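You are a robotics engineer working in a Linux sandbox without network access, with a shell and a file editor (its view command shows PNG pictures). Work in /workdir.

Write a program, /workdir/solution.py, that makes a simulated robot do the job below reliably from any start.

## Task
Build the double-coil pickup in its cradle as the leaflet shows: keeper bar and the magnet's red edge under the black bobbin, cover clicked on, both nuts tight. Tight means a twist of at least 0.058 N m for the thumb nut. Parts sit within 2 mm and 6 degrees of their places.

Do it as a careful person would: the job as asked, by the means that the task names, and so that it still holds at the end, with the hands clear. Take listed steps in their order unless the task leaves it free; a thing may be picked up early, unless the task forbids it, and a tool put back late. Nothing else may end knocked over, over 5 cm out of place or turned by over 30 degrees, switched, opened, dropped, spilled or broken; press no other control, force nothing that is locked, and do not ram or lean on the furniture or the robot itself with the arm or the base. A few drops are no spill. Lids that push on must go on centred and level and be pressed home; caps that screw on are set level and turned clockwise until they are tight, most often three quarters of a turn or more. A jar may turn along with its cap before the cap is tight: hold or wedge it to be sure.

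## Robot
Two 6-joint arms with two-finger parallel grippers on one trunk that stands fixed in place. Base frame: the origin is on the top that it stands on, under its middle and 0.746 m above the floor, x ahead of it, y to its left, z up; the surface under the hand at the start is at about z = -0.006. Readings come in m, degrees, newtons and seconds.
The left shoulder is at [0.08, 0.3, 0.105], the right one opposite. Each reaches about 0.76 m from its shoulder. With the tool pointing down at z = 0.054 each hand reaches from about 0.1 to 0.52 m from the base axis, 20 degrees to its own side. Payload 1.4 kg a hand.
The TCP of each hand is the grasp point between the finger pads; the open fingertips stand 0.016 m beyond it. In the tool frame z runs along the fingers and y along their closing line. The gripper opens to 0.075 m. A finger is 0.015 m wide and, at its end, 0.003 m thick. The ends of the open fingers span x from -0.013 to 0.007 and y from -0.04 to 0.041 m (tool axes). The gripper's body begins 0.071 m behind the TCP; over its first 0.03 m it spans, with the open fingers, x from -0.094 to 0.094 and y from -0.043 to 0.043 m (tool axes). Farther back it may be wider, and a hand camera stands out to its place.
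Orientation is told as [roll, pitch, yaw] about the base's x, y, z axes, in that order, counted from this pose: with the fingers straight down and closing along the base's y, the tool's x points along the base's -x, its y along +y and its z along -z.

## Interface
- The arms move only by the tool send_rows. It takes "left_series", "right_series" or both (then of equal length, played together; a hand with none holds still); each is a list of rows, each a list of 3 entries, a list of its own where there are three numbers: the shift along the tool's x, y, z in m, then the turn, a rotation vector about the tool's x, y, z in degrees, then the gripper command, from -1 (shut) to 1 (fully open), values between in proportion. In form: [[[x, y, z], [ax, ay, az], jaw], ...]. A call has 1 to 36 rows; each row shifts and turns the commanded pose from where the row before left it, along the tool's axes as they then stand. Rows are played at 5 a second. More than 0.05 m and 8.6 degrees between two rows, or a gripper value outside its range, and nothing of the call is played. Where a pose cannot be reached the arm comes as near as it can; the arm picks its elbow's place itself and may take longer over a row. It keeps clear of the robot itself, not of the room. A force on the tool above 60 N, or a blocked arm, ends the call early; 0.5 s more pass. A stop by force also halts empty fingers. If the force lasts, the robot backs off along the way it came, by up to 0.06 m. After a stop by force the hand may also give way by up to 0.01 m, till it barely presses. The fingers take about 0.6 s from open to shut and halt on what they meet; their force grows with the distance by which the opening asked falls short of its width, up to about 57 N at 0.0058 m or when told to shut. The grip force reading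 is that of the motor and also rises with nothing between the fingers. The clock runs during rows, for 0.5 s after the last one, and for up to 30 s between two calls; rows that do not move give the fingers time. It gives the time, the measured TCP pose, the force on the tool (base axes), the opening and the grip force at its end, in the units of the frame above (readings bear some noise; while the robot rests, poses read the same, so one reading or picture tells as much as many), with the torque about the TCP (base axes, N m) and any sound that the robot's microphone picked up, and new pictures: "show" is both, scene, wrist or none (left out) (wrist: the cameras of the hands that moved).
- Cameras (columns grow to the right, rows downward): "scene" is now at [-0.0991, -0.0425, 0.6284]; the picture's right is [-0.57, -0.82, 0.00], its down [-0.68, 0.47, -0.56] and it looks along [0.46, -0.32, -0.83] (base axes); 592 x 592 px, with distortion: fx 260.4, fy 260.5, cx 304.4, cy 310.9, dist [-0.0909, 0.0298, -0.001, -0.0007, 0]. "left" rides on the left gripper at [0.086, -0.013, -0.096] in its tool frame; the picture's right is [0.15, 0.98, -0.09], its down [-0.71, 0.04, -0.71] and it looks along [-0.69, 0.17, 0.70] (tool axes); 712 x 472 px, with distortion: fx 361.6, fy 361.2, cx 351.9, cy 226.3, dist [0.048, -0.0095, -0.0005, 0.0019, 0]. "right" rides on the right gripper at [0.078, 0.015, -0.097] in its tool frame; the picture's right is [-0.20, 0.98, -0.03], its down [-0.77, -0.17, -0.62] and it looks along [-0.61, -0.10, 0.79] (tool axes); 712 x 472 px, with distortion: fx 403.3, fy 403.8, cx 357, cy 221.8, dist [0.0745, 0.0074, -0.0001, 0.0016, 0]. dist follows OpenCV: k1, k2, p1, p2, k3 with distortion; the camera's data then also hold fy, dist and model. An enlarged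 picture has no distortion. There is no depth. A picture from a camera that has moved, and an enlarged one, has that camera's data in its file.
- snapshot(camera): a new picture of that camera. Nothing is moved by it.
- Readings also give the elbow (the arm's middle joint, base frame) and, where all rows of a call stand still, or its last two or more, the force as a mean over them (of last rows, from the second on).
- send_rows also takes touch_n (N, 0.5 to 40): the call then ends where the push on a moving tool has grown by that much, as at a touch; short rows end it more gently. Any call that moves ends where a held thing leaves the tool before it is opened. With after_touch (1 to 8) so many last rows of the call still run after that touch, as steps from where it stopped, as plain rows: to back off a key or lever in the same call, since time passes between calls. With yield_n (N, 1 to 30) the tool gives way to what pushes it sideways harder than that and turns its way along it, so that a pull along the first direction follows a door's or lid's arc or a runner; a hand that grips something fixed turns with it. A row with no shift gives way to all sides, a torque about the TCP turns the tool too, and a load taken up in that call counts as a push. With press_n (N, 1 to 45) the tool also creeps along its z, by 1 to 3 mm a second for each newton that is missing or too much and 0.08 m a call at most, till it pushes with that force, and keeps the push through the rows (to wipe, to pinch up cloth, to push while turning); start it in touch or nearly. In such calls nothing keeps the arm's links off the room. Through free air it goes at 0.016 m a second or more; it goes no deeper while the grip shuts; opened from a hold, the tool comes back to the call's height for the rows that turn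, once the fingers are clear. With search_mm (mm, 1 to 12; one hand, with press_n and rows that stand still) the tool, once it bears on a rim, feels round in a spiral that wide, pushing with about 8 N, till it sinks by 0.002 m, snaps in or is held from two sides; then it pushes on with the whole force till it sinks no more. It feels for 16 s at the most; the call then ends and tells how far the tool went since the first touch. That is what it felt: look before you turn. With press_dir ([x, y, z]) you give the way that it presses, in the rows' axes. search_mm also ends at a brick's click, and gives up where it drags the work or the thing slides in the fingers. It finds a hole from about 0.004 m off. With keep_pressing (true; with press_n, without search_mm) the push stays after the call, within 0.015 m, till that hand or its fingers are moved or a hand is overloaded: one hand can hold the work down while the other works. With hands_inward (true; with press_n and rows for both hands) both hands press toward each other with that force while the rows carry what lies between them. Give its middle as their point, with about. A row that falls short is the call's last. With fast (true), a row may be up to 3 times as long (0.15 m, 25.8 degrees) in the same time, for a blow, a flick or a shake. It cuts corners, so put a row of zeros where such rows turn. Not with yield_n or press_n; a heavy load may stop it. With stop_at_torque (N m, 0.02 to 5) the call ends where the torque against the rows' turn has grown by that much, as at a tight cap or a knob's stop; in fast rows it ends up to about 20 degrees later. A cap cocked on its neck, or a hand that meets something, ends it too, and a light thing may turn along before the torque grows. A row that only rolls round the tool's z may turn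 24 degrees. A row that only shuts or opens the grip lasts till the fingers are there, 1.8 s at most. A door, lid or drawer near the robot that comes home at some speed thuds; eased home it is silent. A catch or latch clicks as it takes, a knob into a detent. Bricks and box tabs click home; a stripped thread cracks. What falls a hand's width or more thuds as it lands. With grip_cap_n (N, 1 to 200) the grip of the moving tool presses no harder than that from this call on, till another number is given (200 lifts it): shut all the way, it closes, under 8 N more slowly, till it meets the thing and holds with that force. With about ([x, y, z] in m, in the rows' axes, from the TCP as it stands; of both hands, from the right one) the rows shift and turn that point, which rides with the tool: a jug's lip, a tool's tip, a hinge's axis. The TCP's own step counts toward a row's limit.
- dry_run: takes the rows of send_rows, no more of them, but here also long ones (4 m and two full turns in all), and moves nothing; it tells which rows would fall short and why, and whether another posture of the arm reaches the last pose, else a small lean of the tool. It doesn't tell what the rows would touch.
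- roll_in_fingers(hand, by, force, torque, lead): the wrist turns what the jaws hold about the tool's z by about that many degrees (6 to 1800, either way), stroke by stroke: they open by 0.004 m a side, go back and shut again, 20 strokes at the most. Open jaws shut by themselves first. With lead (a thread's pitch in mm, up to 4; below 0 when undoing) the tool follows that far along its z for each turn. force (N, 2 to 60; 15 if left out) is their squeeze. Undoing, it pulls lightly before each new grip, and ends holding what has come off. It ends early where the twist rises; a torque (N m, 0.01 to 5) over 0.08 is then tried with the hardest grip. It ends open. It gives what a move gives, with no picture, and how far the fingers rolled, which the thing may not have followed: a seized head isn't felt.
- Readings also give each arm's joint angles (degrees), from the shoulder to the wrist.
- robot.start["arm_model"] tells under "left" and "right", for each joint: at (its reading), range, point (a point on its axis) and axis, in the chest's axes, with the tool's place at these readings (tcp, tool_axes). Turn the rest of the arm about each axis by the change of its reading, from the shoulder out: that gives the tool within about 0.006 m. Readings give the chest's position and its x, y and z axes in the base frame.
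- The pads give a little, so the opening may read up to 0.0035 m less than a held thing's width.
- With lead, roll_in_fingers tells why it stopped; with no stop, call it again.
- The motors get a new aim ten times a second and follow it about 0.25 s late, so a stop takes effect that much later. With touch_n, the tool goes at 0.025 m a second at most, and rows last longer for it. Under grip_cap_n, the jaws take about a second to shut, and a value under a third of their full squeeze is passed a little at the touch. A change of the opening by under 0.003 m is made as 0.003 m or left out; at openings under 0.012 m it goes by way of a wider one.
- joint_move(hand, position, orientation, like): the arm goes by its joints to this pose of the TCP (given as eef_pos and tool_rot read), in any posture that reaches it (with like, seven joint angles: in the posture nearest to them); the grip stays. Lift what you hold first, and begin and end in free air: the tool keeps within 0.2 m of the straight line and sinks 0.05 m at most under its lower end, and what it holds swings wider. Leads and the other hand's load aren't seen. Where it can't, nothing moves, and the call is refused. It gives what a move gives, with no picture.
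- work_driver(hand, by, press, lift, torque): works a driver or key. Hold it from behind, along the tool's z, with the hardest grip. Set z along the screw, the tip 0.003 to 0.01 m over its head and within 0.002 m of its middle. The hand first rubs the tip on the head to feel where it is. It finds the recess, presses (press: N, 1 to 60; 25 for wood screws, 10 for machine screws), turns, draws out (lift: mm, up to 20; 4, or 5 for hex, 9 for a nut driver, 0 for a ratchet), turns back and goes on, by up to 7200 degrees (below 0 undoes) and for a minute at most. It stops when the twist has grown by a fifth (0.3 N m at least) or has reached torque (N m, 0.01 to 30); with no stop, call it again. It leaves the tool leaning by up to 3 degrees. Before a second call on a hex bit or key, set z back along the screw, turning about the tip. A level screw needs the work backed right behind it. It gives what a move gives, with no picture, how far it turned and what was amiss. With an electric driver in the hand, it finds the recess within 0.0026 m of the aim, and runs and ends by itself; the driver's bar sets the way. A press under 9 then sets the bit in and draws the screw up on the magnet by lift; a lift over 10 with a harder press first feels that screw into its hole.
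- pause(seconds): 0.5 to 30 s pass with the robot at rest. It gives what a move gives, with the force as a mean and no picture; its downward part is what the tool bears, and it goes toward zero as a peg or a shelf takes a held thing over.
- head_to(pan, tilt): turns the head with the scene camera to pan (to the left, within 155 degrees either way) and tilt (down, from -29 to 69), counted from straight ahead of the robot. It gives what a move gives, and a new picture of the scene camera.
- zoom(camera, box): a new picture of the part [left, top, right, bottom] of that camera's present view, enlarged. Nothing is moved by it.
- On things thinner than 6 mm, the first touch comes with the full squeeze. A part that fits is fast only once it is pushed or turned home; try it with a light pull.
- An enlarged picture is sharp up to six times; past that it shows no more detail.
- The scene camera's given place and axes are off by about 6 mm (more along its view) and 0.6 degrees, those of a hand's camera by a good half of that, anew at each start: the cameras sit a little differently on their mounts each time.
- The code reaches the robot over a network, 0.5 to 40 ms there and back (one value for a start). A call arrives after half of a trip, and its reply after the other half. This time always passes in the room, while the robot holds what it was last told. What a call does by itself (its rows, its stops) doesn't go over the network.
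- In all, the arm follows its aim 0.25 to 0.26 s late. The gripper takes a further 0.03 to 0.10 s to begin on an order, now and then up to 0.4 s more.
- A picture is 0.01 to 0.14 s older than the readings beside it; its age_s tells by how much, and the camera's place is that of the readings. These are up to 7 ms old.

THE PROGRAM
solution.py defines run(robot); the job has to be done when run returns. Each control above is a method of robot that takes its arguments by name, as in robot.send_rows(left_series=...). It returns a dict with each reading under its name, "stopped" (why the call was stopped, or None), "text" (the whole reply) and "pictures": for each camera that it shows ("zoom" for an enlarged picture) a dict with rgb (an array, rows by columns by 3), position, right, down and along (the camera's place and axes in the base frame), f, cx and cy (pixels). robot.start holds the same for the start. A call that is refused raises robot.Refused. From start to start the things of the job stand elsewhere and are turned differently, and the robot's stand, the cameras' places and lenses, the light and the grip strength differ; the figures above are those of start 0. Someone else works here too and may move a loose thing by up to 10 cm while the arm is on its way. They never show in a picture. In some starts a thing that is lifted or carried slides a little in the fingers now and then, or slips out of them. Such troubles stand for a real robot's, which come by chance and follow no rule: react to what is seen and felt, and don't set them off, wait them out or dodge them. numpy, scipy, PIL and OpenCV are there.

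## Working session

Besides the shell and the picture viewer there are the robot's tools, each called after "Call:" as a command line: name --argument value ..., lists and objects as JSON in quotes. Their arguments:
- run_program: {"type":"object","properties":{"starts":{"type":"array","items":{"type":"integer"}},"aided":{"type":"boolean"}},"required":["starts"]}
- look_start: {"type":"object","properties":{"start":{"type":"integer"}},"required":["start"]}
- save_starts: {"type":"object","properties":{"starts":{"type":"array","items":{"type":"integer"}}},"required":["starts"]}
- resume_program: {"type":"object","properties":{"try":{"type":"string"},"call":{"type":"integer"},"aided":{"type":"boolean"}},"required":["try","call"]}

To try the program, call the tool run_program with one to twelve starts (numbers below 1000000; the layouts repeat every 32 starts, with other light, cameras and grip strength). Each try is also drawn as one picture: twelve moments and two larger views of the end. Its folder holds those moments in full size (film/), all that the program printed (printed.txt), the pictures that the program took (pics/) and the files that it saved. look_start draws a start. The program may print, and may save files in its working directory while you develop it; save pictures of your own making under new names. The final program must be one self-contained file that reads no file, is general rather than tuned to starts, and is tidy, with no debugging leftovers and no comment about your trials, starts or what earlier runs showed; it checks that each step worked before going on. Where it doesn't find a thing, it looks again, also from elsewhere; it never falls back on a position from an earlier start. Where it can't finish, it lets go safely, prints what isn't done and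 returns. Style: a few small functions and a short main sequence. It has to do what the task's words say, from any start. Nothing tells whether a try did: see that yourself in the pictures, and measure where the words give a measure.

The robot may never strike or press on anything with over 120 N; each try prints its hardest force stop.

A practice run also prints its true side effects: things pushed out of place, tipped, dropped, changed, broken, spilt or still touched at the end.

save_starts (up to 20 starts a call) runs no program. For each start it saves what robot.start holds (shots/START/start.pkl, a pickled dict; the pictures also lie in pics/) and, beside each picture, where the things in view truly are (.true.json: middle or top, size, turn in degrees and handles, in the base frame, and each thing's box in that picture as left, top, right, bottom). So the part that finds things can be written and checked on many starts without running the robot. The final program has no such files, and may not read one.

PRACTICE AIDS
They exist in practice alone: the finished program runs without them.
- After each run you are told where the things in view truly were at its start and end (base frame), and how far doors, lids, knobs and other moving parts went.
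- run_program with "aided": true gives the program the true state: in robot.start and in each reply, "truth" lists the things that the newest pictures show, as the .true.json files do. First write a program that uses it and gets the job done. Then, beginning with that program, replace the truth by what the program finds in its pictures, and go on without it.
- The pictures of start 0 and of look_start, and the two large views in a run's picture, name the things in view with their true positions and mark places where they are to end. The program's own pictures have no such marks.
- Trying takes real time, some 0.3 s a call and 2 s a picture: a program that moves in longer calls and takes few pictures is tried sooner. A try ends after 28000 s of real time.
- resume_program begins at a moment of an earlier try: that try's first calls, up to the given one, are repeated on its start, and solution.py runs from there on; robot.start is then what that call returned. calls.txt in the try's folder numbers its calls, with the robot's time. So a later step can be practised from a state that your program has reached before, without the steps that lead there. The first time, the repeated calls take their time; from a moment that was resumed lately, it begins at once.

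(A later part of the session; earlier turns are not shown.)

```bash
cd /workdir; cat build.py; cat src/a_geometry.py src/b_shapes.py src/b_things.py
```

```text
import sys,glob
src=''.join(open(f).read() for f in sorted(glob.glob('/workdir/src/*.py')))
if sys.argv[1]=='final':
    src=''.join(l for l in src.splitlines(True) if not l.rstrip().endswith('#D')).rstrip()+'\n'
else:
    src+=open('/workdir/dbg.py').read()+''.join(open(f).read() for f in sys.argv[2:])
compile(src,'solution.py','exec');open('/workdir/solution.py','w').write(src);print(len(src.splitlines()),'lines')
"""Builds the double-coil pickup in its cradle. Lengths are in mm, angles in degrees.

Every thing is known by a model of its edges. Fitting the models to the pictures tells where the
parts lie, how they sit in the fingers and where the hand truly is over the cradle.
"""
import copy
from collections import Counter, defaultdict
from contextlib import suppress
from dataclasses import dataclass, replace
from typing import Callable

import cv2
import numpy as np
from scipy.optimize import least_squares
from scipy.spatial import ConvexHull
from scipy.spatial.transform import Rotation

RANDOM = np.random.default_rng(0)


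class Trouble(Exception):
    """A step did not work."""


# ---------------------------------------------------------------- poses

def pose(place=(0, 0, 0), axes=np.eye(3)):
    T = np.eye(4)
    T[:3, :3], T[:3, 3] = axes, place
    return T


def shift(x=0.0, y=0.0, z=0.0):
    return pose((x, y, z))


def turn(x=0.0, y=0.0, z=0.0):
    return pose(axes=cv2.Rodrigues(np.radians([x, y, z]))[0])


def offset(six):
    """The pose made of a shift and a rotation vector."""
    return shift(*six[:3]) @ turn(*six[3:])


def six_of(T):
    return np.r_[T[:3, 3], Rotation.from_matrix(T[:3, :3]).as_rotvec(degrees=True)]


def inv(T):
    return pose(-T[:3, :3].T @ T[:3, 3], T[:3, :3].T)


def carry(T, points):
    return np.asarray(points) @ T[:3, :3].T + T[:3, 3]


def gap(A, B):
    """Shift and turn that lead from pose A to pose B, in the axes that both are given in."""
    return np.r_[B[:3, 3] - A[:3, 3], six_of(B @ inv(A))[3:]]


def moved(T, six):
    """Pose T shifted, and turned about its own origin, in the axes that it is given in."""
    return pose(T[:3, 3] + six[:3], turn(*six[3:])[:3, :3] @ T[:3, :3])


def norm(v):
    return np.linalg.norm(v, axis=-1)


def wrap(angle, period=360):
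    return (angle + period / 2) % period - period / 2


def yaw_of(T):
    return np.degrees(np.arctan2(T[1, 0], T[0, 0]))


def tilt_of(T):
    return np.degrees(np.arccos(np.clip(T[2, 2], -1, 1)))


def box(T, length, width, low=0.0, high=0.0):
    return carry(T, [(a * length / 2, b * width / 2, z) for a in (-1, 1) for b in (-1, 1) for z in (low, high)])


# ---------------------------------------------------------------- edge models

class Prism:
    """An upright prism over a rectangle with round corners; without height, a mark on a face."""

    def __init__(self, length, width, radius, low, high, x=0.0, y=0.0, rims=(0, 1), bevel=0.0):
        self.low, self.high, self.rims, self.bevel = low, high, rims, bevel
        self.middle, self.radius = np.array([x, y]), radius
        self.core = np.array([length / 2 - radius, width / 2 - radius])
        angles = np.radians(np.add.outer([0, 90, 180, 270], np.linspace(0.01, 89.99, 9))).ravel()
        self.outward = np.c_[np.cos(angles), np.sin(angles)]
        self.outline = self.middle + np.sign(self.outward) * self.core + radius * self.outward

    def rim(self, top, spacing):
        """Rows of point, direction, the two adjoining faces' normals and the bevel along one rim."""
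        loop = np.vstack([self.outline, self.outline[:1]])
        normals = np.vstack([self.outward, self.outward[:1]])
        run = np.r_[0, np.cumsum(norm(np.diff(loop, axis=0)))]
        count = max(10, int(run[-1] / spacing))
        at = (np.arange(count) + 0.5) * run[-1] / count
        x, y, nx, ny = (np.interp(at, run, column) for column in np.c_[loop, normals].T)
        zero, z, up = 0 * x, self.high if top else self.low, 1 if top else -1
        side = float(self.high > self.low)
        return np.c_[x, y, zero + z, -ny, nx, zero, zero, zero, zero + up, nx * side, ny * side, zero,
                     zero + self.bevel]

    def flanks(self, eye, spacing):
        """Rows of point and direction along the two upright lines that bound it for an eye."""
        toward, rays = self.middle - eye[:2], self.outline - eye[:2]
        bearing = np.arctan2(rays @ [-toward[1], toward[0]], rays @ toward)
        count = int((self.high - self.low) / spacing) if np.ptp(bearing) < 3 else 0
        heights = self.low + (np.arange(count) + 0.5) * (self.high - self.low) / max(count, 1)
        ends = self.outline[[bearing.argmin(), bearing.argmax()]]
        return np.array([[*xy, z, 0, 0, 1] for xy in ends for z in heights]).reshape(-1, 6)

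    def planes(self):
        angles = np.radians(np.arange(0, 360, 22.5 if self.radius > 1 else 90))
        n = np.c_[np.cos(angles), np.sin(angles)]
        sides = np.c_[n, 0 * angles, n @ self.middle + np.abs(n) @ self.core + self.radius]
        return np.vstack([sides, [0, 0, 1, self.high], [0, 0, -1, -self.low]])


def rod(diameter, low, high, x=0.0, y=0.0, **details):
    return Prism(diameter, diameter, diameter / 2, low, high, x, y, **details)


def spot(diameter, z, x=0.0, y=0.0, top=1):
    return rod(diameter, z, z, x, y, rims=(top,))


def hull(points):
    return np.unique(ConvexHull(points).equations.round(6), axis=0) * [1, 1, 1, -1]


def hidden_by(planes, points, eye, margin):
    """Which points a convex body, grown by a margin, hides from an eye."""
    outside = points @ planes[:, :3].T - planes[:, 3] - margin
    rate = (eye - points) @ planes[:, :3].T + 1e-12
    cross = -outside / rate
    enter = np.where(rate < 0, cross, 0).max(axis=1)
    leave = np.where(rate > 0, cross, 1).min(axis=1)
    return np.maximum(enter, 0) < np.minimum(leave, 1)


class Solid:
    """Convex bodies, each given by its planes."""

    scale = 1.0

    def __init__(self, bodies):
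        self.bodies = bodies

    def hides(self, points, eye, margin):
        return np.any([hidden_by(body, points / self.scale, eye / self.scale, margin) for body in self.bodies], axis=0)

    def clearance(self, points):
        """About how far each point is outside; below zero, how far inside."""
        return np.min([np.max(points @ b[:, :3].T - b[:, 3] * self.scale, axis=-1) for b in self.bodies], axis=0)


class Shape(Solid):
    """Prisms and marks that make up one thing. All things of the job share one measured scale."""

    def __init__(self, prisms, spacing=1.5):
        self.spacing = spacing
        self.solids = [p for p in prisms if p.high > p.low]
        self.rims = np.vstack([p.rim(top, spacing) for p in prisms for top in p.rims])
        super().__init__([p.planes() for p in self.solids])

    def resized(self, scale):
        other = copy.copy(self)
        other.scale = scale
        return other

    def points(self, T):
        return carry(T, self.rims[:, :3] * self.scale)

    def edges(self, eye):
        """Points and directions of the edges that an eye sees, all in the thing's own frame."""
        rays = eye / self.scale - self.rims[:, :3]
        face, side, bevel = self.rims[:, 6:9], self.rims[:, 9:12], self.rims[:, 12:]
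        on_face, on_side = (np.sum(rays * n, 1, keepdims=True) for n in (face, side))
        crest = np.where((on_face > 0) & (on_side > 0), face + side, np.abs(on_side) * face + np.abs(on_face) * side)
        inset = bevel * (crest / (norm(crest)[:, None] + 1e-9) - face - side)
        grazing = np.where(norm(side) > 0, 0, 0.2 * norm(rays))
        rims = np.c_[self.rims[:, :6], inset][np.maximum(on_face, on_side)[:, 0] > grazing]
        flanks = np.vstack([p.flanks(eye / self.scale, self.spacing * 0.6) for p in self.solids])
        rows = np.vstack([rims, np.c_[flanks, 0 * flanks[:, :3]]])
        rows = rows[~self.hides(rows[:, :3] * self.scale, eye, -0.25)]
        return (rows[:, :3] + rows[:, 6:]) * self.scale, rows[:, 3:6]


class Group:
    """Several things, each with its pose, seen as one."""

    def __init__(self, members):
        self.members = members

    def hides(self, points, eye, margin):
        return np.any([shape.hides(carry(inv(T), points), carry(inv(T), eye), margin) for shape, T in self.members], 0)

    def clearance(self, points):
        return np.min([shape.clearance(carry(inv(T), points)) for shape, T in self.members], axis=0)

    def edges(self, eye):
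        rows = []
        for shape, T in self.members:
            points, directions = shape.edges(carry(inv(T), eye))
            rows.append(np.c_[carry(T, points), directions @ T[:3, :3].T])
        rows = np.vstack(rows)
        return np.hsplit(rows[~self.hides(rows[:, :3], eye, -0.25)], 2)


class Fingers(Solid):
    """The gripper in the hand's frame: origin between the fingertips, z up, x away from the camera."""

    SECTIONS = ((0, -6, 6, 2.8), (25, -6, 25, 7.2), (48, -6, 44, 16.5), (75, -8, 85, 28))
    UNSEEN_TIP = 1.45
    BULK = np.array([(x, part * y, z) for part in np.linspace(-1, 1, 9) for x, y, z in (
        (45, 45, 34), (57, 45, 43), (70, 45, 52), (82, 45, 61), (95, 45, 70), (115, 35, 180), (90, 35, 260),
        (-8, 66, 80), (40, 66, 80), (85, 66, 80), (-65, 25, 88), (-80, 25, 88), (-95, 25, 88), (-105, 25, 130))])

    def __init__(self, opening):
        self.half = opening / 2
        rings = np.array([[(x, self.half + y, z + self.UNSEEN_TIP) for x in (front, back) for y in (0, thickness)]
                          for z, front, back, thickness in self.SECTIONS])
        chunks = [rings[i:i + 2].reshape(-1, 3) * [1, side, 1] for side in (-1, 1) for i in range(3)]
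        chunks.append(np.array([(x, y, z) for x in (-12, 95) for y in (-50, 50) for z in (87, 130)]))
        super().__init__([hull(chunk) for chunk in chunks])
        ridges = np.vstack([np.linspace(a, b, 6).reshape(-1, 3) for a, b in zip(rings, rings[1:])])
        self.skin = np.vstack([ridges * [1, side, 1] for side in (-1, 1)]) - [0, 0, self.UNSEEN_TIP]

    def edges(self, eye):
        outer = [((-6, 3.18, 2), (-6, 6.76, 22), 20), ((-6, 7.35, 26), (-6, 12.24, 38), 10),
                 ((-6, 0.6, 0), (-6, 2.2, 0), 5)]
        inner = [((-4, 0, 0), (3, 0, 0), 8), ((7.33, 0, 2), (22.8, 0, 22), 20)]
        rows = []
        for side in (-1, 1):
            for a, b, count in outer + (inner if side * eye[1] < self.half - 2 else []):
                a, b = (np.array([a, b]) + [0, self.half - 0.06, self.UNSEEN_TIP]) * [1, side, 1]
                rows.append(np.c_[np.linspace(a, b, count), np.tile((b - a) / norm(b - a), (count, 1))])
        return np.hsplit(np.vstack(rows), 2)


# ---------------------------------------------------------------- the things, at their nominal size

# The cradle's frame: origin on its top, x along it to the robot's right, y away from the robot.
TABLE, BOARD, RESTS, FOOT, PLATE, PIN_TOP, SCREW_TOP = -24.0, -10.0, -3.0, 1.8, 8.8, 18.0, 29.2
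PIN_X, PIN_Y, SCREW_X = 22.05, 9.33, 42.62
WOOD = np.array([190, 158, 115])
BOTH = (-1, 1)
BAR_RESTS, RING_REST = ((-130, -60), (-130, -5), (-130, 52)), (142, -42)
STANDS = tuple((240, y) for y in (-66, -22, 22, 66))

BASE_PRISMS = ([Prism(70.65, 39.98, 0.3, 7.3, PLATE, rims=(1,)), Prism(95, 12.7, 0.3, 0, FOOT, rims=(1,))]
               + [rod(3, FOOT, SCREW_TOP, a * SCREW_X, rims=(1,), bevel=0.6) for a in BOTH]
               + [rod(2.3, PLATE, PIN_TOP, a * PIN_X, b * PIN_Y, rims=(1,), bevel=0.6) for a in BOTH for b in BOTH]
               + [Prism(12.7, 6.8, 0.2, 0, 4.2, a * 43.7, b * 10.5, rims=()) for a in BOTH for b in BOTH])
CRADLE_PRISMS = BASE_PRISMS + [Prism(124.5, 64.4, 2, -9, 0, bevel=1.15)]
BASE, CRADLE = Shape(BASE_PRISMS, 1), Shape(CRADLE_PRISMS)
WORK_BOARD = Shape([Prism(560, 200, 8, TABLE, BOARD, bevel=1.5)] + CRADLE_PRISMS
                   + [Prism(6, 26, 0.3, BOARD, RESTS, x + a * 18, y, rims=()) for x, y in BAR_RESTS for a in BOTH]
                   + [Prism(6.5, 56, 0.3, BOARD, RESTS, RING_REST[0] + a * 41, RING_REST[1], rims=()) for a in BOTH]
                   + [rod(10, BOARD, RESTS, x, y, rims=()) for x, y in STANDS], 4)
NEXT_BOARD = Shape([Prism(560, 200, 8, 0, 14, bevel=1.5)] + [rod(20, 14, 39, x, 40, rims=()) for x in (171, 226)]
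                   + [rod(18, 14, 28, x, -46, rims=()) for x in (140, 192, 245)], 4)
LEAFLET_CORNER = Group([(Shape([Prism(330, 200, 0.1, -1, 0, 165, 100, rims=(1,))], 3), turn(x=70))])
LEAFLET = Solid([hull([(x, y, z) for x in (-4, 455) for y, z in ((-4, 0), (100, 290), (210, 0))])])
BIN_AND_SHIRTS = Solid([hull(box(shift(480, 260), 400, 280, 0, 130)), hull(box(shift(460, -126), 310, 406, 0, 42))])
TABLE_TOP = Solid([np.array([[0.0, 0, 1, 0]])])
ROBOT_PLATES = Shape([Prism(86, 224, 0.3, 0, 6, 60, y) for y in (-300, 300)] + [rod(106, 0, 6, 10)], 4).resized(1)
ROBOT_FEET = Solid([hull(box(shift(60, y), 88, 226, -30, 55)) for y in (-300, 300)]
                   + [hull(box(shift(60, y), 84, 84, 0, 140)) for y in (-300, 300)]
                   + [rod(108, -30, 45, 10).planes(), hull(box(shift(5), 65, 65, 0, 115))])
# What the right hand has to keep off: its shoulder, the other arm and the mast. For the left one it is mirrored.
TRUNK = Solid([rod(diameter, -30, high, x, y).planes() for diameter, high, x, y in (
    (104, 112, 60, -300), (72, 138, 60, -300), (170, 400, 60, 300), (124, 72, 8, 0), (80, 95, 5, 0),
    (90, 400, -35, 0))])

BAR = Shape([Prism(62, 5.5, 0.6, 0, 3.2, bevel=0.3)] + [spot(3.35, 3.2, a * PIN_X) for a in BOTH], 0.8)
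MAGNET = Shape([Prism(60, 12.05, 0.2, 0, 3.2), Prism(60, 3.1, 0.01, 3.2, 3.2, y=4.48, rims=(1,))], 1)
BOBBIN = Shape(
    [Prism(67.25, 17.65, 8.8, z, z + 1.85) for z in (0, 9.4)] + [Prism(65.7, 16, 7.9, 1, 10, rims=())]
    + [spot(3.25, 11.25 * top, a * PIN_X, top=top) for a in BOTH for top in (0, 1)]
    + [spot(4.65, 11.5, 11 * k - 27.5) for k in range(6)], 1.2)
COVER = Shape([Prism(70.7, 40.05, 2.5, 0, 16.1, bevel=0.15)]
              + [Prism(62.05, 11.95, 5.96, 16.1, 16.1, y=a * 9.3, rims=(1,)) for a in BOTH])
RING = Shape([Prism(100, 50, 3.7, 0, 5, bevel=0.6), Prism(72.6, 42, 2.2, 5, 5, rims=(1,))]
             + [spot(4.25, 5, a * SCREW_X) for a in BOTH])
SLEEVE = Shape([rod(8.05, 0.45, 14.4)] + [spot(d, 15 * top, top=top) for d in (3.85, 6.9) for top in (0, 1)], 0.7)
NUT = Shape([rod(12.3, 3.7, 9.5, rims=(0,)), spot(11.4, 10), spot(3.7, 10), rod(7.9, 0, 3.7, rims=(0,)),
             spot(3.7, 0, top=0)], 0.7)


@dataclass(eq=False)
class Part:
    name: str
    shape: Shape
    size: tuple
    tint: Callable              # tells its colour, given in Lab, from that of like things
    at: tuple                   # its place on the cradle
    hold: float                 # the height on it for the fingertips
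    entry: float                # the height over the cradle at which it first meets its guides,
    seat: float                 # at which it ends,
    floor: float                # and down to which the fingertips can follow it
    faces: tuple = (0,)         # the turns about its x axis at which it can lie
    twin: tuple = None          # a half turn that leaves its outline the same, but not the part
    pushers: float = None       # the opening at which the fingertips can press on it
    rests: tuple = ()           # the board's rests for parts of its kind

    @property
    def round(self):
        return self.size[0] == self.size[1]

    @property
    def middle(self):
        return shift(z=self.size[2] / 2 * Shape.scale)

    def corners(self, T, margin=0.0):
        length, width, height = np.array(self.size) * Shape.scale
        return box(T, length + 2 * margin, width + 2 * margin, -margin / 2, height + margin / 2)


KEEPER = Part("keeper bar", BAR, (62, 5.5, 3.2), lambda L, a, b: L > 35 and a < 20, (0, PIN_Y),
              hold=-1.2, entry=PIN_TOP, seat=PLATE, floor=PLATE + 0.6, faces=(0, 90), pushers=0, rests=BAR_RESTS)
SPACER = replace(KEEPER, name="maple spacer", at=(0, -PIN_Y))
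BAR_MAGNET = Part("magnet", MAGNET, (60, 12, 3.2), lambda L, a, b: a > 20, (0, 0),
                  hold=-0.3, entry=12, seat=PLATE, floor=11.8, twin=(0, 0, 180), pushers=0, rests=BAR_RESTS)
BLACK_BOBBIN = Part("black bobbin", BOBBIN, (67.25, 17.65, 11.25), lambda L, a, b: L < 46, (0, PIN_Y),
                    hold=3, entry=PIN_TOP, seat=12, floor=12.5, faces=(0, 90, 180), twin=(0, 180, 0), pushers=0)
CREAM_BOBBIN = replace(BLACK_BOBBIN, name="cream bobbin", tint=lambda L, a, b: L > 52, at=(0, -PIN_Y),
                       hold=7.3, floor=23.5)
PICKUP_COVER = Part("cover", COVER, (70.7, 40, 16.1), lambda L, a, b: a < 15, (0, 0),
                    hold=6, entry=23.4, seat=PLATE, floor=PLATE, pushers=32)
LEFT_SLEEVE = Part("left sleeve", SLEEVE, (8, 8, 15), lambda L, a, b: a > 20, (-SCREW_X, 0),
                   hold=7, entry=SCREW_TOP, seat=FOOT, floor=27, faces=(0, 90), rests=STANDS)
RIGHT_SLEEVE = replace(LEFT_SLEEVE, name="right sleeve", at=(SCREW_X, 0))
MOUNTING_RING = Part("mounting ring", RING, (100, 50, 5), lambda L, a, b: L < 52, (0, 0),
                     hold=-1.5, entry=SCREW_TOP, seat=16.8, floor=PLATE, pushers=44, rests=(RING_REST,))
LEFT_NUT = Part("left nut", NUT, (12, 12, 10), lambda L, a, b: b > 25 and a < 18, (-SCREW_X, 0),
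                hold=4.5, entry=SCREW_TOP, seat=21.8, floor=26, faces=(0, 90, 180), twin=(0, 180, 0), rests=STANDS)
RIGHT_NUT = replace(LEFT_NUT, name="right nut", at=(SCREW_X, 0))
PARTS = [KEEPER, SPACER, BAR_MAGNET, BLACK_BOBBIN, CREAM_BOBBIN, PICKUP_COVER, LEFT_SLEEVE, RIGHT_SLEEVE,
         MOUNTING_RING, LEFT_NUT, RIGHT_NUT]
```

```bash
cd /workdir; cat src/c_vision.py src/d_arm.py
```

```text
# ---------------------------------------------------------------- pictures

def sample(image, pixels):
    flat = np.asarray(pixels, np.float32).reshape(-1, 2)
    padded = np.zeros((-(-len(flat) // 1024) * 1024, 2), np.float32)
    padded[:len(flat)] = flat
    values = cv2.remap(image, padded.reshape(-1, 1024, 2), None, cv2.INTER_LINEAR)
    return values.reshape(len(padded), -1)[:len(flat)].reshape(*np.shape(pixels)[:-1], -1)


def doubled(normals):
    """Unit vectors at twice the angle, which are the same for opposite normals."""
    x, y = normals[..., 0], normals[..., 1]
    return np.stack([x * x - y * y, 2 * x * y], axis=-1)


def telling(directions):
    """Weights of a thing's edge points: ends, corners and holes tell more than its long edges."""
    weights = np.where(np.abs(directions[:, 0]) > 0.99, 1.0, 4.0)
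    return weights / weights.sum()


class View:
    """A picture without distortion, its camera's pose, and what is known to stand in its way."""

    def __init__(self, picture):
        self.focal = np.array([picture["f"], picture.get("fy", picture["f"])])
        self.centre = np.array([picture["cx"], picture["cy"]])
        self.rgb = np.ascontiguousarray(picture["rgb"])
        self.size = np.array(self.rgb.shape[1::-1])
        if picture.get("dist") is not None:
            K = np.array([[self.focal[0], 0, self.centre[0]], [0, self.focal[1], self.centre[1]], [0, 0, 1]])
            maps = cv2.initUndistortRectifyMap(K, np.array(picture["dist"]), None, K, self.size, cv2.CV_32FC1)
            self.rgb = cv2.remap(self.rgb, *maps, cv2.INTER_CUBIC, borderMode=cv2.BORDER_REPLICATE)
        axes = Rotation.from_matrix(np.c_[picture["right"], picture["down"], picture["along"]]).as_matrix()
        self.camera = pose(np.array(picture["position"]) * 1000, axes)
        self.blockers, self.leads = [], {}
        self.lab = cv2.cvtColor(cv2.GaussianBlur(self.rgb.astype(np.float32) / 255, (0, 0), 0.7), cv2.COLOR_RGB2Lab)
        gx, gy = (cv2.Scharr(self.lab, -1, dx, 1 - dx) / 32 for dx in (1, 0))
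        xx, xy, yy = (np.sum(a * b, axis=2) for a, b in ((gx, gx), (gx, gy), (gy, gy)))
        floor = 1.2 ** 2 + 0.5 * cv2.GaussianBlur(xx + yy, (0, 0), 2)
        self.fields = {0: np.dstack([xx - yy, 2 * xy]) / (xx + yy + floor)[..., None]}

    def move(self, correction):
        self.camera = correction @ self.camera
        self.blockers = [(shape, correction @ T, margin) for shape, T, margin in self.blockers]

    def field(self, blur):
        """Edge strength as a vector at twice the angle of the edge's normal, spread by a blur."""
        if blur not in self.fields:
            self.fields[blur] = cv2.GaussianBlur(self.fields[0], (0, 0), blur) * np.float32(np.hypot(1, 0.7 * blur))
        return self.fields[blur]

    def project(self, points):
        seen = carry(inv(self.camera), points)
        return seen[..., :2] / np.maximum(seen[..., 2:], 1) * self.focal + self.centre

    def ground(self, pixel, height):
        ray = self.camera[:3, :3] @ np.r_[(pixel - self.centre) / self.focal, 1]
        return self.camera[:3, 3] + ray * (height - self.camera[2, 3]) / ray[2]

    def sees(self, points):
        pixels = self.project(points)
        free = np.all((pixels > 4) & (pixels < self.size - 5), axis=-1)
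        for shape, T, margin in self.blockers:
            back = inv(T)
            free &= ~shape.hides(carry(back, points), carry(back, self.camera[:3, 3]), margin)
        return free

    def edges(self, shape, T):
        points, directions = shape.edges(carry(inv(T), self.camera[:3, 3]))
        free = self.sees(carry(T, points))
        return points[free], directions[free]

    def trace(self, points, directions):
        """Pixels and unit normals of edges given in the camera's reference frame."""
        pixels = self.project(points)
        along = self.project(points + 0.1 * directions) - pixels
        return pixels, along[..., ::-1] * [-1, 1] / (norm(along)[..., None] + 1e-9)

    def match(self, points, directions, blur):
        """How well each edge point lies on a like edge of the picture, from -1 to 1."""
        pixels, normals = self.trace(points, directions)
        return np.einsum("...k,...k", sample(self.field(blur), pixels), doubled(normals))

    def crossings(self, pixels, normals, reach):
        """Where the picture's edges cross each normal: distances and strengths."""
        steps = np.arange(-reach - 1, reach + 1.01, 0.5)
        line = pixels[:, None] + steps[:, None] * normals[:, None]
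        beside = normals[:, None, ::-1] * [-1, 1]
        colours = np.mean([sample(self.lab, line + k * beside) for k in (-1.2, 0, 1.2)], axis=0)
        slope = norm(colours[:, 2:] - colours[:, :-2])
        before, here, after = slope[:, :-2], slope[:, 1:-1], slope[:, 2:]
        peak = (here > before) & (here >= after) & (here > 0.9)
        where = steps[2:-2] + 0.25 * (after - before) / np.maximum(2 * here - before - after, 1e-6)
        return np.where(peak, where, 99), np.where(peak, here, 0)


def explore(view, shape, T, spread, rounds, tries):
    """The best pose near T, found by drawing poses from a cloud that shrinks onto the best ones."""
    mean, cover = np.zeros(6), np.diag(np.square(spread, dtype=float))
    for blur in rounds:
        points, directions = view.edges(shape, T @ offset(mean))
        if len(points) < 8:
            break
        few = RANDOM.permutation(len(points))[:160]
        draws = np.vstack([mean, RANDOM.multivariate_normal(mean, cover, tries)])
        axes = T[:3, :3] @ Rotation.from_rotvec(draws[:, 3:], degrees=True).as_matrix()
        axes = axes.transpose(0, 2, 1)
        matches = view.match(points[few] @ axes + carry(T, draws[:, None, :3]), directions[few] @ axes, blur)
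        score = (matches.mean(1) + matches @ telling(directions[few])) / 2
        best = draws[np.argsort(0.002 * np.sum((draws / spread) ** 2, 1) - score)[:tries // 20]]
        mean = best[:3].mean(0)
        cover = 0.1 * cover + (best - mean).T @ (best - mean) / len(best)
    return T @ offset(mean)


@dataclass
class Fit:
    """A pose, the share of the model's visible edge points that the picture bears out, and their number."""

    T: np.ndarray
    share: float = 0.0
    count: int = 0


def best(fits):
    return max(fits, key=lambda fit: fit.share)


def refine(view, shape, T, spread, expected=None, reaches=(4, 3, 2, 2)):
    """Least squares on the distances to the picture's edges, held to the expected pose by a spread."""
    expected = T if expected is None else expected
    stiffness = np.diag(1 / np.square(spread, dtype=float))
    for reach in reaches:
        points, directions = view.edges(shape, T)
        if len(points) < 8:
            return Fit(T)
        pixels, normals = view.trace(carry(T, points), directions @ T[:3, :3].T)
        where, strength = view.crossings(pixels, normals, reach)
        J = np.stack([np.sum((view.project(carry(T @ offset(step), points)) - pixels) * normals, 1) / 0.01
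                      for step in np.eye(6) * 0.01], axis=1)
        away, step, rows = six_of(inv(expected) @ T), np.zeros(6), np.arange(len(points))
        for width in np.array([0.8, 0.5, 0.35, 0.3]) * reach:
            miss = where - (J @ step)[:, None]
            trust = strength / (strength + 3) / (1 + (miss / width) ** 2) ** 2
            pick = trust.argmax(1)
            weighted = J.T * trust[rows, pick]
            step = np.linalg.solve(weighted @ J + stiffness, weighted @ where[rows, pick] - stiffness @ away)
        T = T @ offset(step)
    near = np.abs(miss[rows, pick]) < 0.9
    alike = view.match(carry(T, points), directions @ T[:3, :3].T, 0) > 0.15
    return Fit(T, telling(directions) @ (near & alike), len(points))


def locate(view, shape, guess, spread, times=3, tries=400):
    """Fit a model that is expected at a pose, give or take a spread of shifts and turns."""
    spread = np.array(spread, float)
    pixels = spread[:3].max() * view.focal[0] / norm(guess[:3, 3] - view.camera[:3, 3])
    rounds = [blur for blur in (16, 12, 8, 6, 4, 3, 2, 1.5, 1) if blur <= max(3, 0.5 * pixels)]
    return best(refine(view, shape, explore(view, shape, guess, spread, rounds, tries), spread / 2, guess)
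                for _ in range(times))


def along_sight(T, camera, height):
    """Pose T, slid along a camera's line of sight to a given height."""
    ray = T[:3, 3] - camera[:3, 3]
    return shift(*ray * (height - T[2, 3]) / ray[2]) @ T


def frame(plain, camera, points, most):
    """The box of a camera's plain picture that holds the given points, enlarged `most` times at most."""
    size = np.array(plain["rgb"].shape[1::-1])
    seen = carry(inv(camera), points)
    rays = np.clip(seen[:, :2] / np.maximum(seen[:, 2:], 1), -1.3, 1.3)
    r2 = np.sum(rays ** 2, axis=1, keepdims=True)
    rays *= 1 + plain["dist"][0] * r2 + plain["dist"][1] * r2 ** 2
    pixels = np.clip(rays * plain["f"] + [plain["cx"], plain["cy"]], 0, size)
    half = size * np.clip(np.max(np.ptp(pixels, axis=0) / size), 1 / most, 1) / 2
    middle = np.clip((pixels.min(0) + pixels.max(0)) / 2, half, size - half)
    return [int(round(v)) for v in np.r_[middle - half, middle + half]]


# ---------------------------------------------------------------- the arms

JOINTS = [0, 1, 3, 4, 5, 6]
TOOL_DOWN = np.diag([-1.0, 1.0, -1.0])
HAND_IN_TOOL = pose((1, 0, 16), TOOL_DOWN)
WIDE_OPEN = 75.0
TOUCH = 2.8


class Arm:
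    """One arm. `read` is the hand's pose by the motors, `aim` the commanded one, `hand` the true one."""

    def __init__(self, robot, side):
        self.robot, self.side = robot, side
        model, chest = robot.start["arm_model"][side], np.array(robot.start["chest position"])
        self.rest, self.limits, self.axes = (np.array(model[key])[JOINTS] for key in ("at", "range", "axis"))
        self.axes /= norm(self.axes)[:, None]
        self.pivots = (np.array(model["point"])[JOINTS] + chest) * 1000
        axes = Rotation.from_matrix(np.transpose(model["tool_axes"])).as_matrix()
        self.home = pose((model["tcp"] + chest) * 1000, axes) @ HAND_IN_TOOL
        self.errors, self.trim, self.droop = np.zeros(21), np.zeros(6), np.zeros(6)
        self.jaw, self.drag, self.sights = WIDE_OPEN, 0.5, []
        self.heard_snap = self.astray = False
        self.note(robot.start)
        self.aim = self.read
        self.plain = robot.start["pictures"][side]
        self.camera = inv(self.read) @ View(self.plain).camera

    def note(self, reply):
        self.reply = reply
        axes = Rotation.from_euler("xyz", reply[self.side + "_tool_rot"], degrees=True).as_matrix() @ TOOL_DOWN
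        self.read = pose(np.array(reply[self.side + "_eef_pos"]) * 1000, axes) @ HAND_IN_TOOL
        self.angles = np.array(reply[self.side + "_joint angles"])[JOINTS]
        self.opening = reply[self.side + "_gripper_width"] * 1000
        self.push = reply[self.side + "_contact_force"][2] - self.drag
        self.heard_snap |= any(sound in reply["text"] for sound in ("snap", "click"))

    def chain(self, angles):
        """The hand's pose, and a point and the direction of each joint's axis."""
        T, pivots, axes = np.eye(4), [], []
        for pivot, axis, angle in zip(self.pivots, self.axes, angles - self.rest):
            pivots.append(carry(T, pivot))
            axes.append(T[:3, :3] @ axis)
            R = cv2.Rodrigues(axis * np.radians(angle))[0]
            T = T @ pose(pivot - R @ pivot, R)
        return T @ self.home, np.array(pivots), np.array(axes)

    def truly(self, read, angles, errors):
        """Where the hand is, given the joints' offsets and sag, the hand's seat and the stand's pose."""
        T, pivots, axes = self.chain(angles)
        weight = np.sum(np.cross((3 * pivots[5] + T[:3, 3]) / 4 - pivots, [0, 0, -1]) * axes, axis=1) / 300
        bent = self.chain(angles + errors[:6] + np.r_[0, errors[6:10], 0] * weight)[0]
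        stand = shift(*self.pivots[0] + errors[18:21]) @ turn(*errors[16:18]) @ shift(*-self.pivots[0])
        return stand @ bent @ inv(T) @ read @ offset(errors[10:16])

    @property
    def hand(self):
        return moved(self.truly(self.read, self.angles, self.errors), self.trim)

    def bulk(self):
        hand, pivots, _ = self.chain(self.angles)
        knots = [box(shift(*point), 80, 80, -40, 40) for point in (*pivots[1:], carry(hand, (-70, 0, 90)))]
        return Solid([hull(np.vstack(pair)) for pair in zip(knots, knots[1:])])

    def leeway(self, angles):
        """How far the hand and the forearm keep off the rest of the robot."""
        (hand, pivots, _), mirror = self.chain(angles), [1, 1 if self.side == "right" else -1, 1]
        spine = np.vstack([np.linspace(pivots[2], pivots[3], 6), pivots[4:]])
        return min(*TRUNK.clearance(carry(hand, Fingers.BULK) * mirror), *TRUNK.clearance(spine * mirror) - 45)

    def bearing(self, T):
        return np.degrees(np.arctan2(*(T[:2, 3] - self.pivots[0, :2])[::-1]))

    def distance(self, T):
        return norm(T[:2, 3] - self.pivots[0, :2])

    def around(self, bearing, distance, height):
        return shift(*self.pivots[0, :2]) @ turn(z=bearing) @ shift(distance, 0, height)

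    def drawn_in(self, T, distance):
        """Pose T, no farther than a distance from the arm's upright axis."""
        return shift(*carry(turn(z=self.bearing(T)), [min(0, distance - self.distance(T)), 0, 0])) @ T

    def posture(self, T, margin=2.0):
        """Joint readings at which the hand is truly at T, or None if that is out of reach."""
        swing = self.bearing(T) - self.bearing(self.home)
        roll = wrap(yaw_of(T) - yaw_of(self.home) - swing)
        angles = np.array([self.rest[0] + swing * self.axes[0, 2], 10, 105, 65, 90,
                           self.rest[5] + roll * np.sign(self.axes[5, 2])])
        goal = T
        for step in range(14):
            at, pivots, axes = self.chain(angles)
            if step in (4, 6):
                goal = T @ inv(moved(self.truly(at, angles, self.errors), self.trim)) @ at
            miss = gap(at, goal)
            if step > 6 and norm(miss) < 0.05:
                angles[5] = wrap(angles[5])
                inside = np.all((angles > self.limits[:, 0] + margin) & (angles < self.limits[:, 1] - margin))
                return angles if inside and angles[2] > 22 and self.leeway(angles) > margin / 2 - 2 else None
            J = np.r_[np.radians(np.cross(axes, at[:3, 3] - pivots)).T, axes.T]
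            change = np.linalg.solve(J.T @ J + 1e-4 * np.eye(6), J.T @ miss)
            angles = angles + change * min(1, 25 / np.abs(change).max(initial=1e-9))
        return None

    def room(self, T, solids):
        """How far the hand at T keeps off the solids and the robot; far below zero if it cannot get there."""
        room = solids.clearance(carry(T, Fingers.BULK)).min()
        angles = self.posture(T, 6) if room > -5 and 100 < self.distance(T) < 600 else None
        return -np.inf if angles is None else min(room, self.leeway(angles))

    def within_reach(self, T):
        """Pose T, with the fingers leaning outward, or else inward, as far as the arm needs."""
        a = np.radians(self.bearing(T))
        for lean in (*range(0, 61, 4), *range(-4, -41, -4)):
            leaning = moved(T, np.array([0, 0, 0, np.sin(a), -np.cos(a), 0]) * lean)
            if self.posture(leaning) is not None:
                return leaning
        raise Trouble("a place is out of reach")

    def rows_to(self, aims, stride, swing):
        """Rows through the aims, rounded as the robot takes them, and the aim at which they end."""
        rows, at = [], self.aim @ inv(HAND_IN_TOOL)
        for aim in aims:
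            start, way = at, gap(at, aim @ inv(HAND_IN_TOOL))
            count = int(max(norm(way[:3]) / stride, norm(way[3:]) / swing)) + 1
            for k in range(1, count + 1):
                step = six_of(inv(at) @ moved(start, way * k / count))
                step = np.r_[step[:3].round(1), step[3:].round(2)]
                rows.append([(step[:3] / 1000).tolist(), step[3:].tolist(), 2 * self.jaw / WIDE_OPEN - 1])
                at = at @ offset(step)
        return rows, at @ HAND_IN_TOOL

    def play(self, aims, stride=25.0, **options):
        rows, self.aim = self.rows_to(aims, stride, 25.0 if options.get("fast") else 8.4)
        for first in range(0, len(rows), 36):
            self.note(self.robot.send_rows(**{self.side + "_series": rows[first:first + 36]}, **options))
            DBG.move(self, self.aim)  #D
            if self.reply["stopped"] or "out of reach" in self.reply["text"]:
                self.aim, self.astray = self.read, not self.reply["stopped"]
                raise Trouble(self.reply["stopped"] or "the arm fell short")

    def renew_aim(self):
        """Command the pose that is read: after falling short, the aim is known only roughly."""
        place, angles, joints = (self.reply[self.side + key] for key in ("_eef_pos", "_tool_rot", "_joint angles"))
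        self.aim, self.droop, self.astray = self.read, np.zeros(6), False
        self.note(self.robot.joint_move(hand=self.side, position=place, orientation=angles, like=joints))

    def way_to(self, targets, pace=8.0):
        """Postures and commanded poses through the targets: by the joints, but level between their heights."""
        way, angles, height = [], self.angles + self.droop, self.aim[2, 3]
        for target in targets:
            goal = self.posture(target, margin=0.5)
            if goal is None:
                raise Trouble("a place is out of reach")
            goal = np.clip(goal + self.droop, *(self.limits + [0.5, -0.5]).T)
            end, count = self.chain(goal)[0], int(np.abs(goal - angles).max() / pace) + 1
            for part in np.arange(1, count + 1) / count:
                between = angles + part * (goal - angles)
                aim = self.chain(between)[0]
                aim[2, 3] = height + part * (end[2, 3] - height)
                way.append((between, aim))
            angles, height = goal, end[2, 3]
        return way

    def follow(self, targets, stride=40.0, wobble=False, **options):
        angles, aims = zip(*self.way_to(targets, 24.0 if options.get("fast") else 8.0))
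        self.play([*aims, *(self.wobbling(aims[-1]) if wobble else aims[-1:])], stride, **options)
        return angles[-1]

    def go(self, *targets, **options):
        """Move through free air, and learn from it how far the joints hang behind their commands."""
        self.droop += 0.5 * (np.clip(self.follow(targets, **options) - self.angles, -2.5, 2.5) - self.droop)

    def run_in(self, target):
        """Come down slowly through free air, and note what the force reads as without a touch."""
        self.go(self.within_reach(target), stride=7, wobble=True)
        self.drag += 0.5 * (np.clip(self.push + self.drag, 0, 8) - self.drag)

    def wobbling(self, aim):
        """A fading wobble about the fingertips: it leaves each joint in the middle of its friction."""
        axis = carry(turn(z=self.bearing(aim)), (1, 1, 0))
        return [moved(aim, np.r_[0, 0, 0, angle * axis]) for angle in (0.6, -0.5, 0.35, -0.18, 0)]

    def nudge(self, six):
        self.play(self.wobbling(moved(self.aim, np.array(six, float))), 4.5)

    def steer(self, target, rise):
        """One small step up or down, correcting the hand's place and turn but never straining sideways."""
        strain = gap(self.chain(self.angles + self.droop)[0], self.aim)
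        most = np.maximum(np.abs(strain), 3.5)
        step = np.clip(strain + gap(self.hand, target) * [0.7, 0.7, 0, 0.5, 0.5, 0.5], -most, most) - strain
        self.nudge(np.r_[step[:2], rise, step[3:]])

    def held_up(self, push=TOUCH):
        """Whether the hand stands on something with that force, by the motors or by how far it lags."""
        return self.push > push or gap(self.aim, self.read)[2] > push * (1 + push / 25)

    def settle(self, target, within=0.6, height=0.5):
        """Creep on against the joints' friction until the hand is at the target or stands right over it."""
        for k in range(14):
            miss = gap(self.hand, target)
            aside, rise = norm(miss[:2]) > within, miss[2]
            if self.held_up() and rise < 0:
                rise = (gap(self.aim, self.read)[2] + 3) * aside
            elif aside and k:
                rise = max(rise, -0.5)
            if not aside and abs(rise) < height and norm(miss[3:]) < within:
                break
            self.steer(target, 0.8 * rise)
        DBG.log('settle', k, miss[:3])  #D

    def sink(self, target, push=TOUCH, step=1.2):
        """Go down to the target in small steps. False if something holds the hand up before."""
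        for _ in range(60):
            left = self.hand[2, 3] - target[2, 3]
            if left < 0.3 or self.held_up(push):
                break
            self.steer(target, -min(step, left + 0.2))
        return left < 0.3

    def open_to(self, width):
        self.jaw = min(width, WIDE_OPEN)
        self.play([self.aim] * 2)

    def grip(self, force):
        self.jaw = 0.0
        self.play([self.aim] * 3, grip_cap_n=force)

    def look(self, points, most=3.5):
        """A picture by the hand's camera, enlarged onto the given points."""
        camera = self.hand @ self.camera
        view = View(self.robot.zoom(camera=self.side, box=frame(self.plain, camera, points, most))["pictures"]["zoom"])
        view.camera = camera
        view.blockers = [(Fingers(self.opening), self.hand, 0.8)]
        return view

    def learn_fingers(self):
        """Find the camera's place on the hand from how it sees the open fingers."""
        view = self.look(box(self.hand, 24, 105, -3, 25))
        view.blockers, fingers = [], Fingers(self.opening)
        fit = locate(view, fingers, self.hand, [5, 5, 5, 0.1, 0.1, 0.1], 4, 800)
        DBG.log('fingers', fit.share, six_of(inv(self.hand) @ fit.T)); DBG.pic('fingers', view, [(fingers, fit.T)])  #D
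        if fit.share > 0.4:
            self.camera = inv(fit.T) @ view.camera



    def learn_errors(self, cradle, touching=False):
        """Look at the cradle, and fit the arm's errors and the things' scale to all such looks so far."""
        view, fits = self.look(box(cradle, *np.array([145, 85]) + 50 / (1 + len(self.sights)) ** 2, -10, 20)), []
        for width in np.array([1, 1.5, 2, 3, 3, 3]) * (1 if len(self.sights) < 3 else 0.5):
            rough = locate(view, CRADLE, cradle, width * np.array([7, 7, 5, 1.5, 1.5, 2]), 1, 1000)
            fits.append(refine(view, CRADLE, rough.T, [10] * 6))
            if fits[-1].share > 0.6:
                break
        fit = best(fits)
        DBG.pic('sight', view, [(CRADLE, fit.T)], '%.2f' % fit.share); DBG.keep('sight', view, guess=cradle); DBG.log('sight', np.array([f.share for f in fits]), fit.count, six_of(inv(cradle) @ fit.T).round(1))  #D
        if fit.share < 0.4 or fit.count < 200:
            return
        if touching:
            fit = locate(view, BASE, fit.T, [0.5, 0.5, 0.1, 0.05, 0.05, 0.5])
        seen = inv(view.camera) @ fit.T
        self.sights.append((self.read, self.angles, pose(seen[:3, 3] / Shape.scale, seen[:3, :3]), touching))
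        doubts = np.r_[3, 2, 2, 2, 2, 3, 0.5, 0.5, 2, 1.5, 1, 1, 1, 0.25, 0.25, 0.25, 1, 1, 20, 20, 20]

        def misfit(x):
            rows = [x[:21] / doubts, [(x[21] - Shape.scale) / (0.03 if self.side == "right" else 0.0001)]]
            for read, angles, seen, touch in self.sights:
                in_hand = self.camera @ pose(seen[:3, 3] * x[21], seen[:3, :3])
                rows.append(gap(cradle, self.truly(read, angles, x) @ in_hand) / [0.5, 0.5, 0.3, 0.15, 0.15, 0.2])
                rows.append([touch * (inv(in_hand)[2, 3] - PLATE * x[21]) / 0.1])
            return np.concatenate(rows)

        x = least_squares(misfit, np.r_[self.errors, Shape.scale], x_scale="jac", max_nfev=12).x
        self.errors, Shape.scale = x[:21], x[21]
        DBG.log('  cost', np.sum(misfit(x) ** 2) / 2, 'scale %.4f' % x[21], x[:21].round(1) if touching else '')  #D
```

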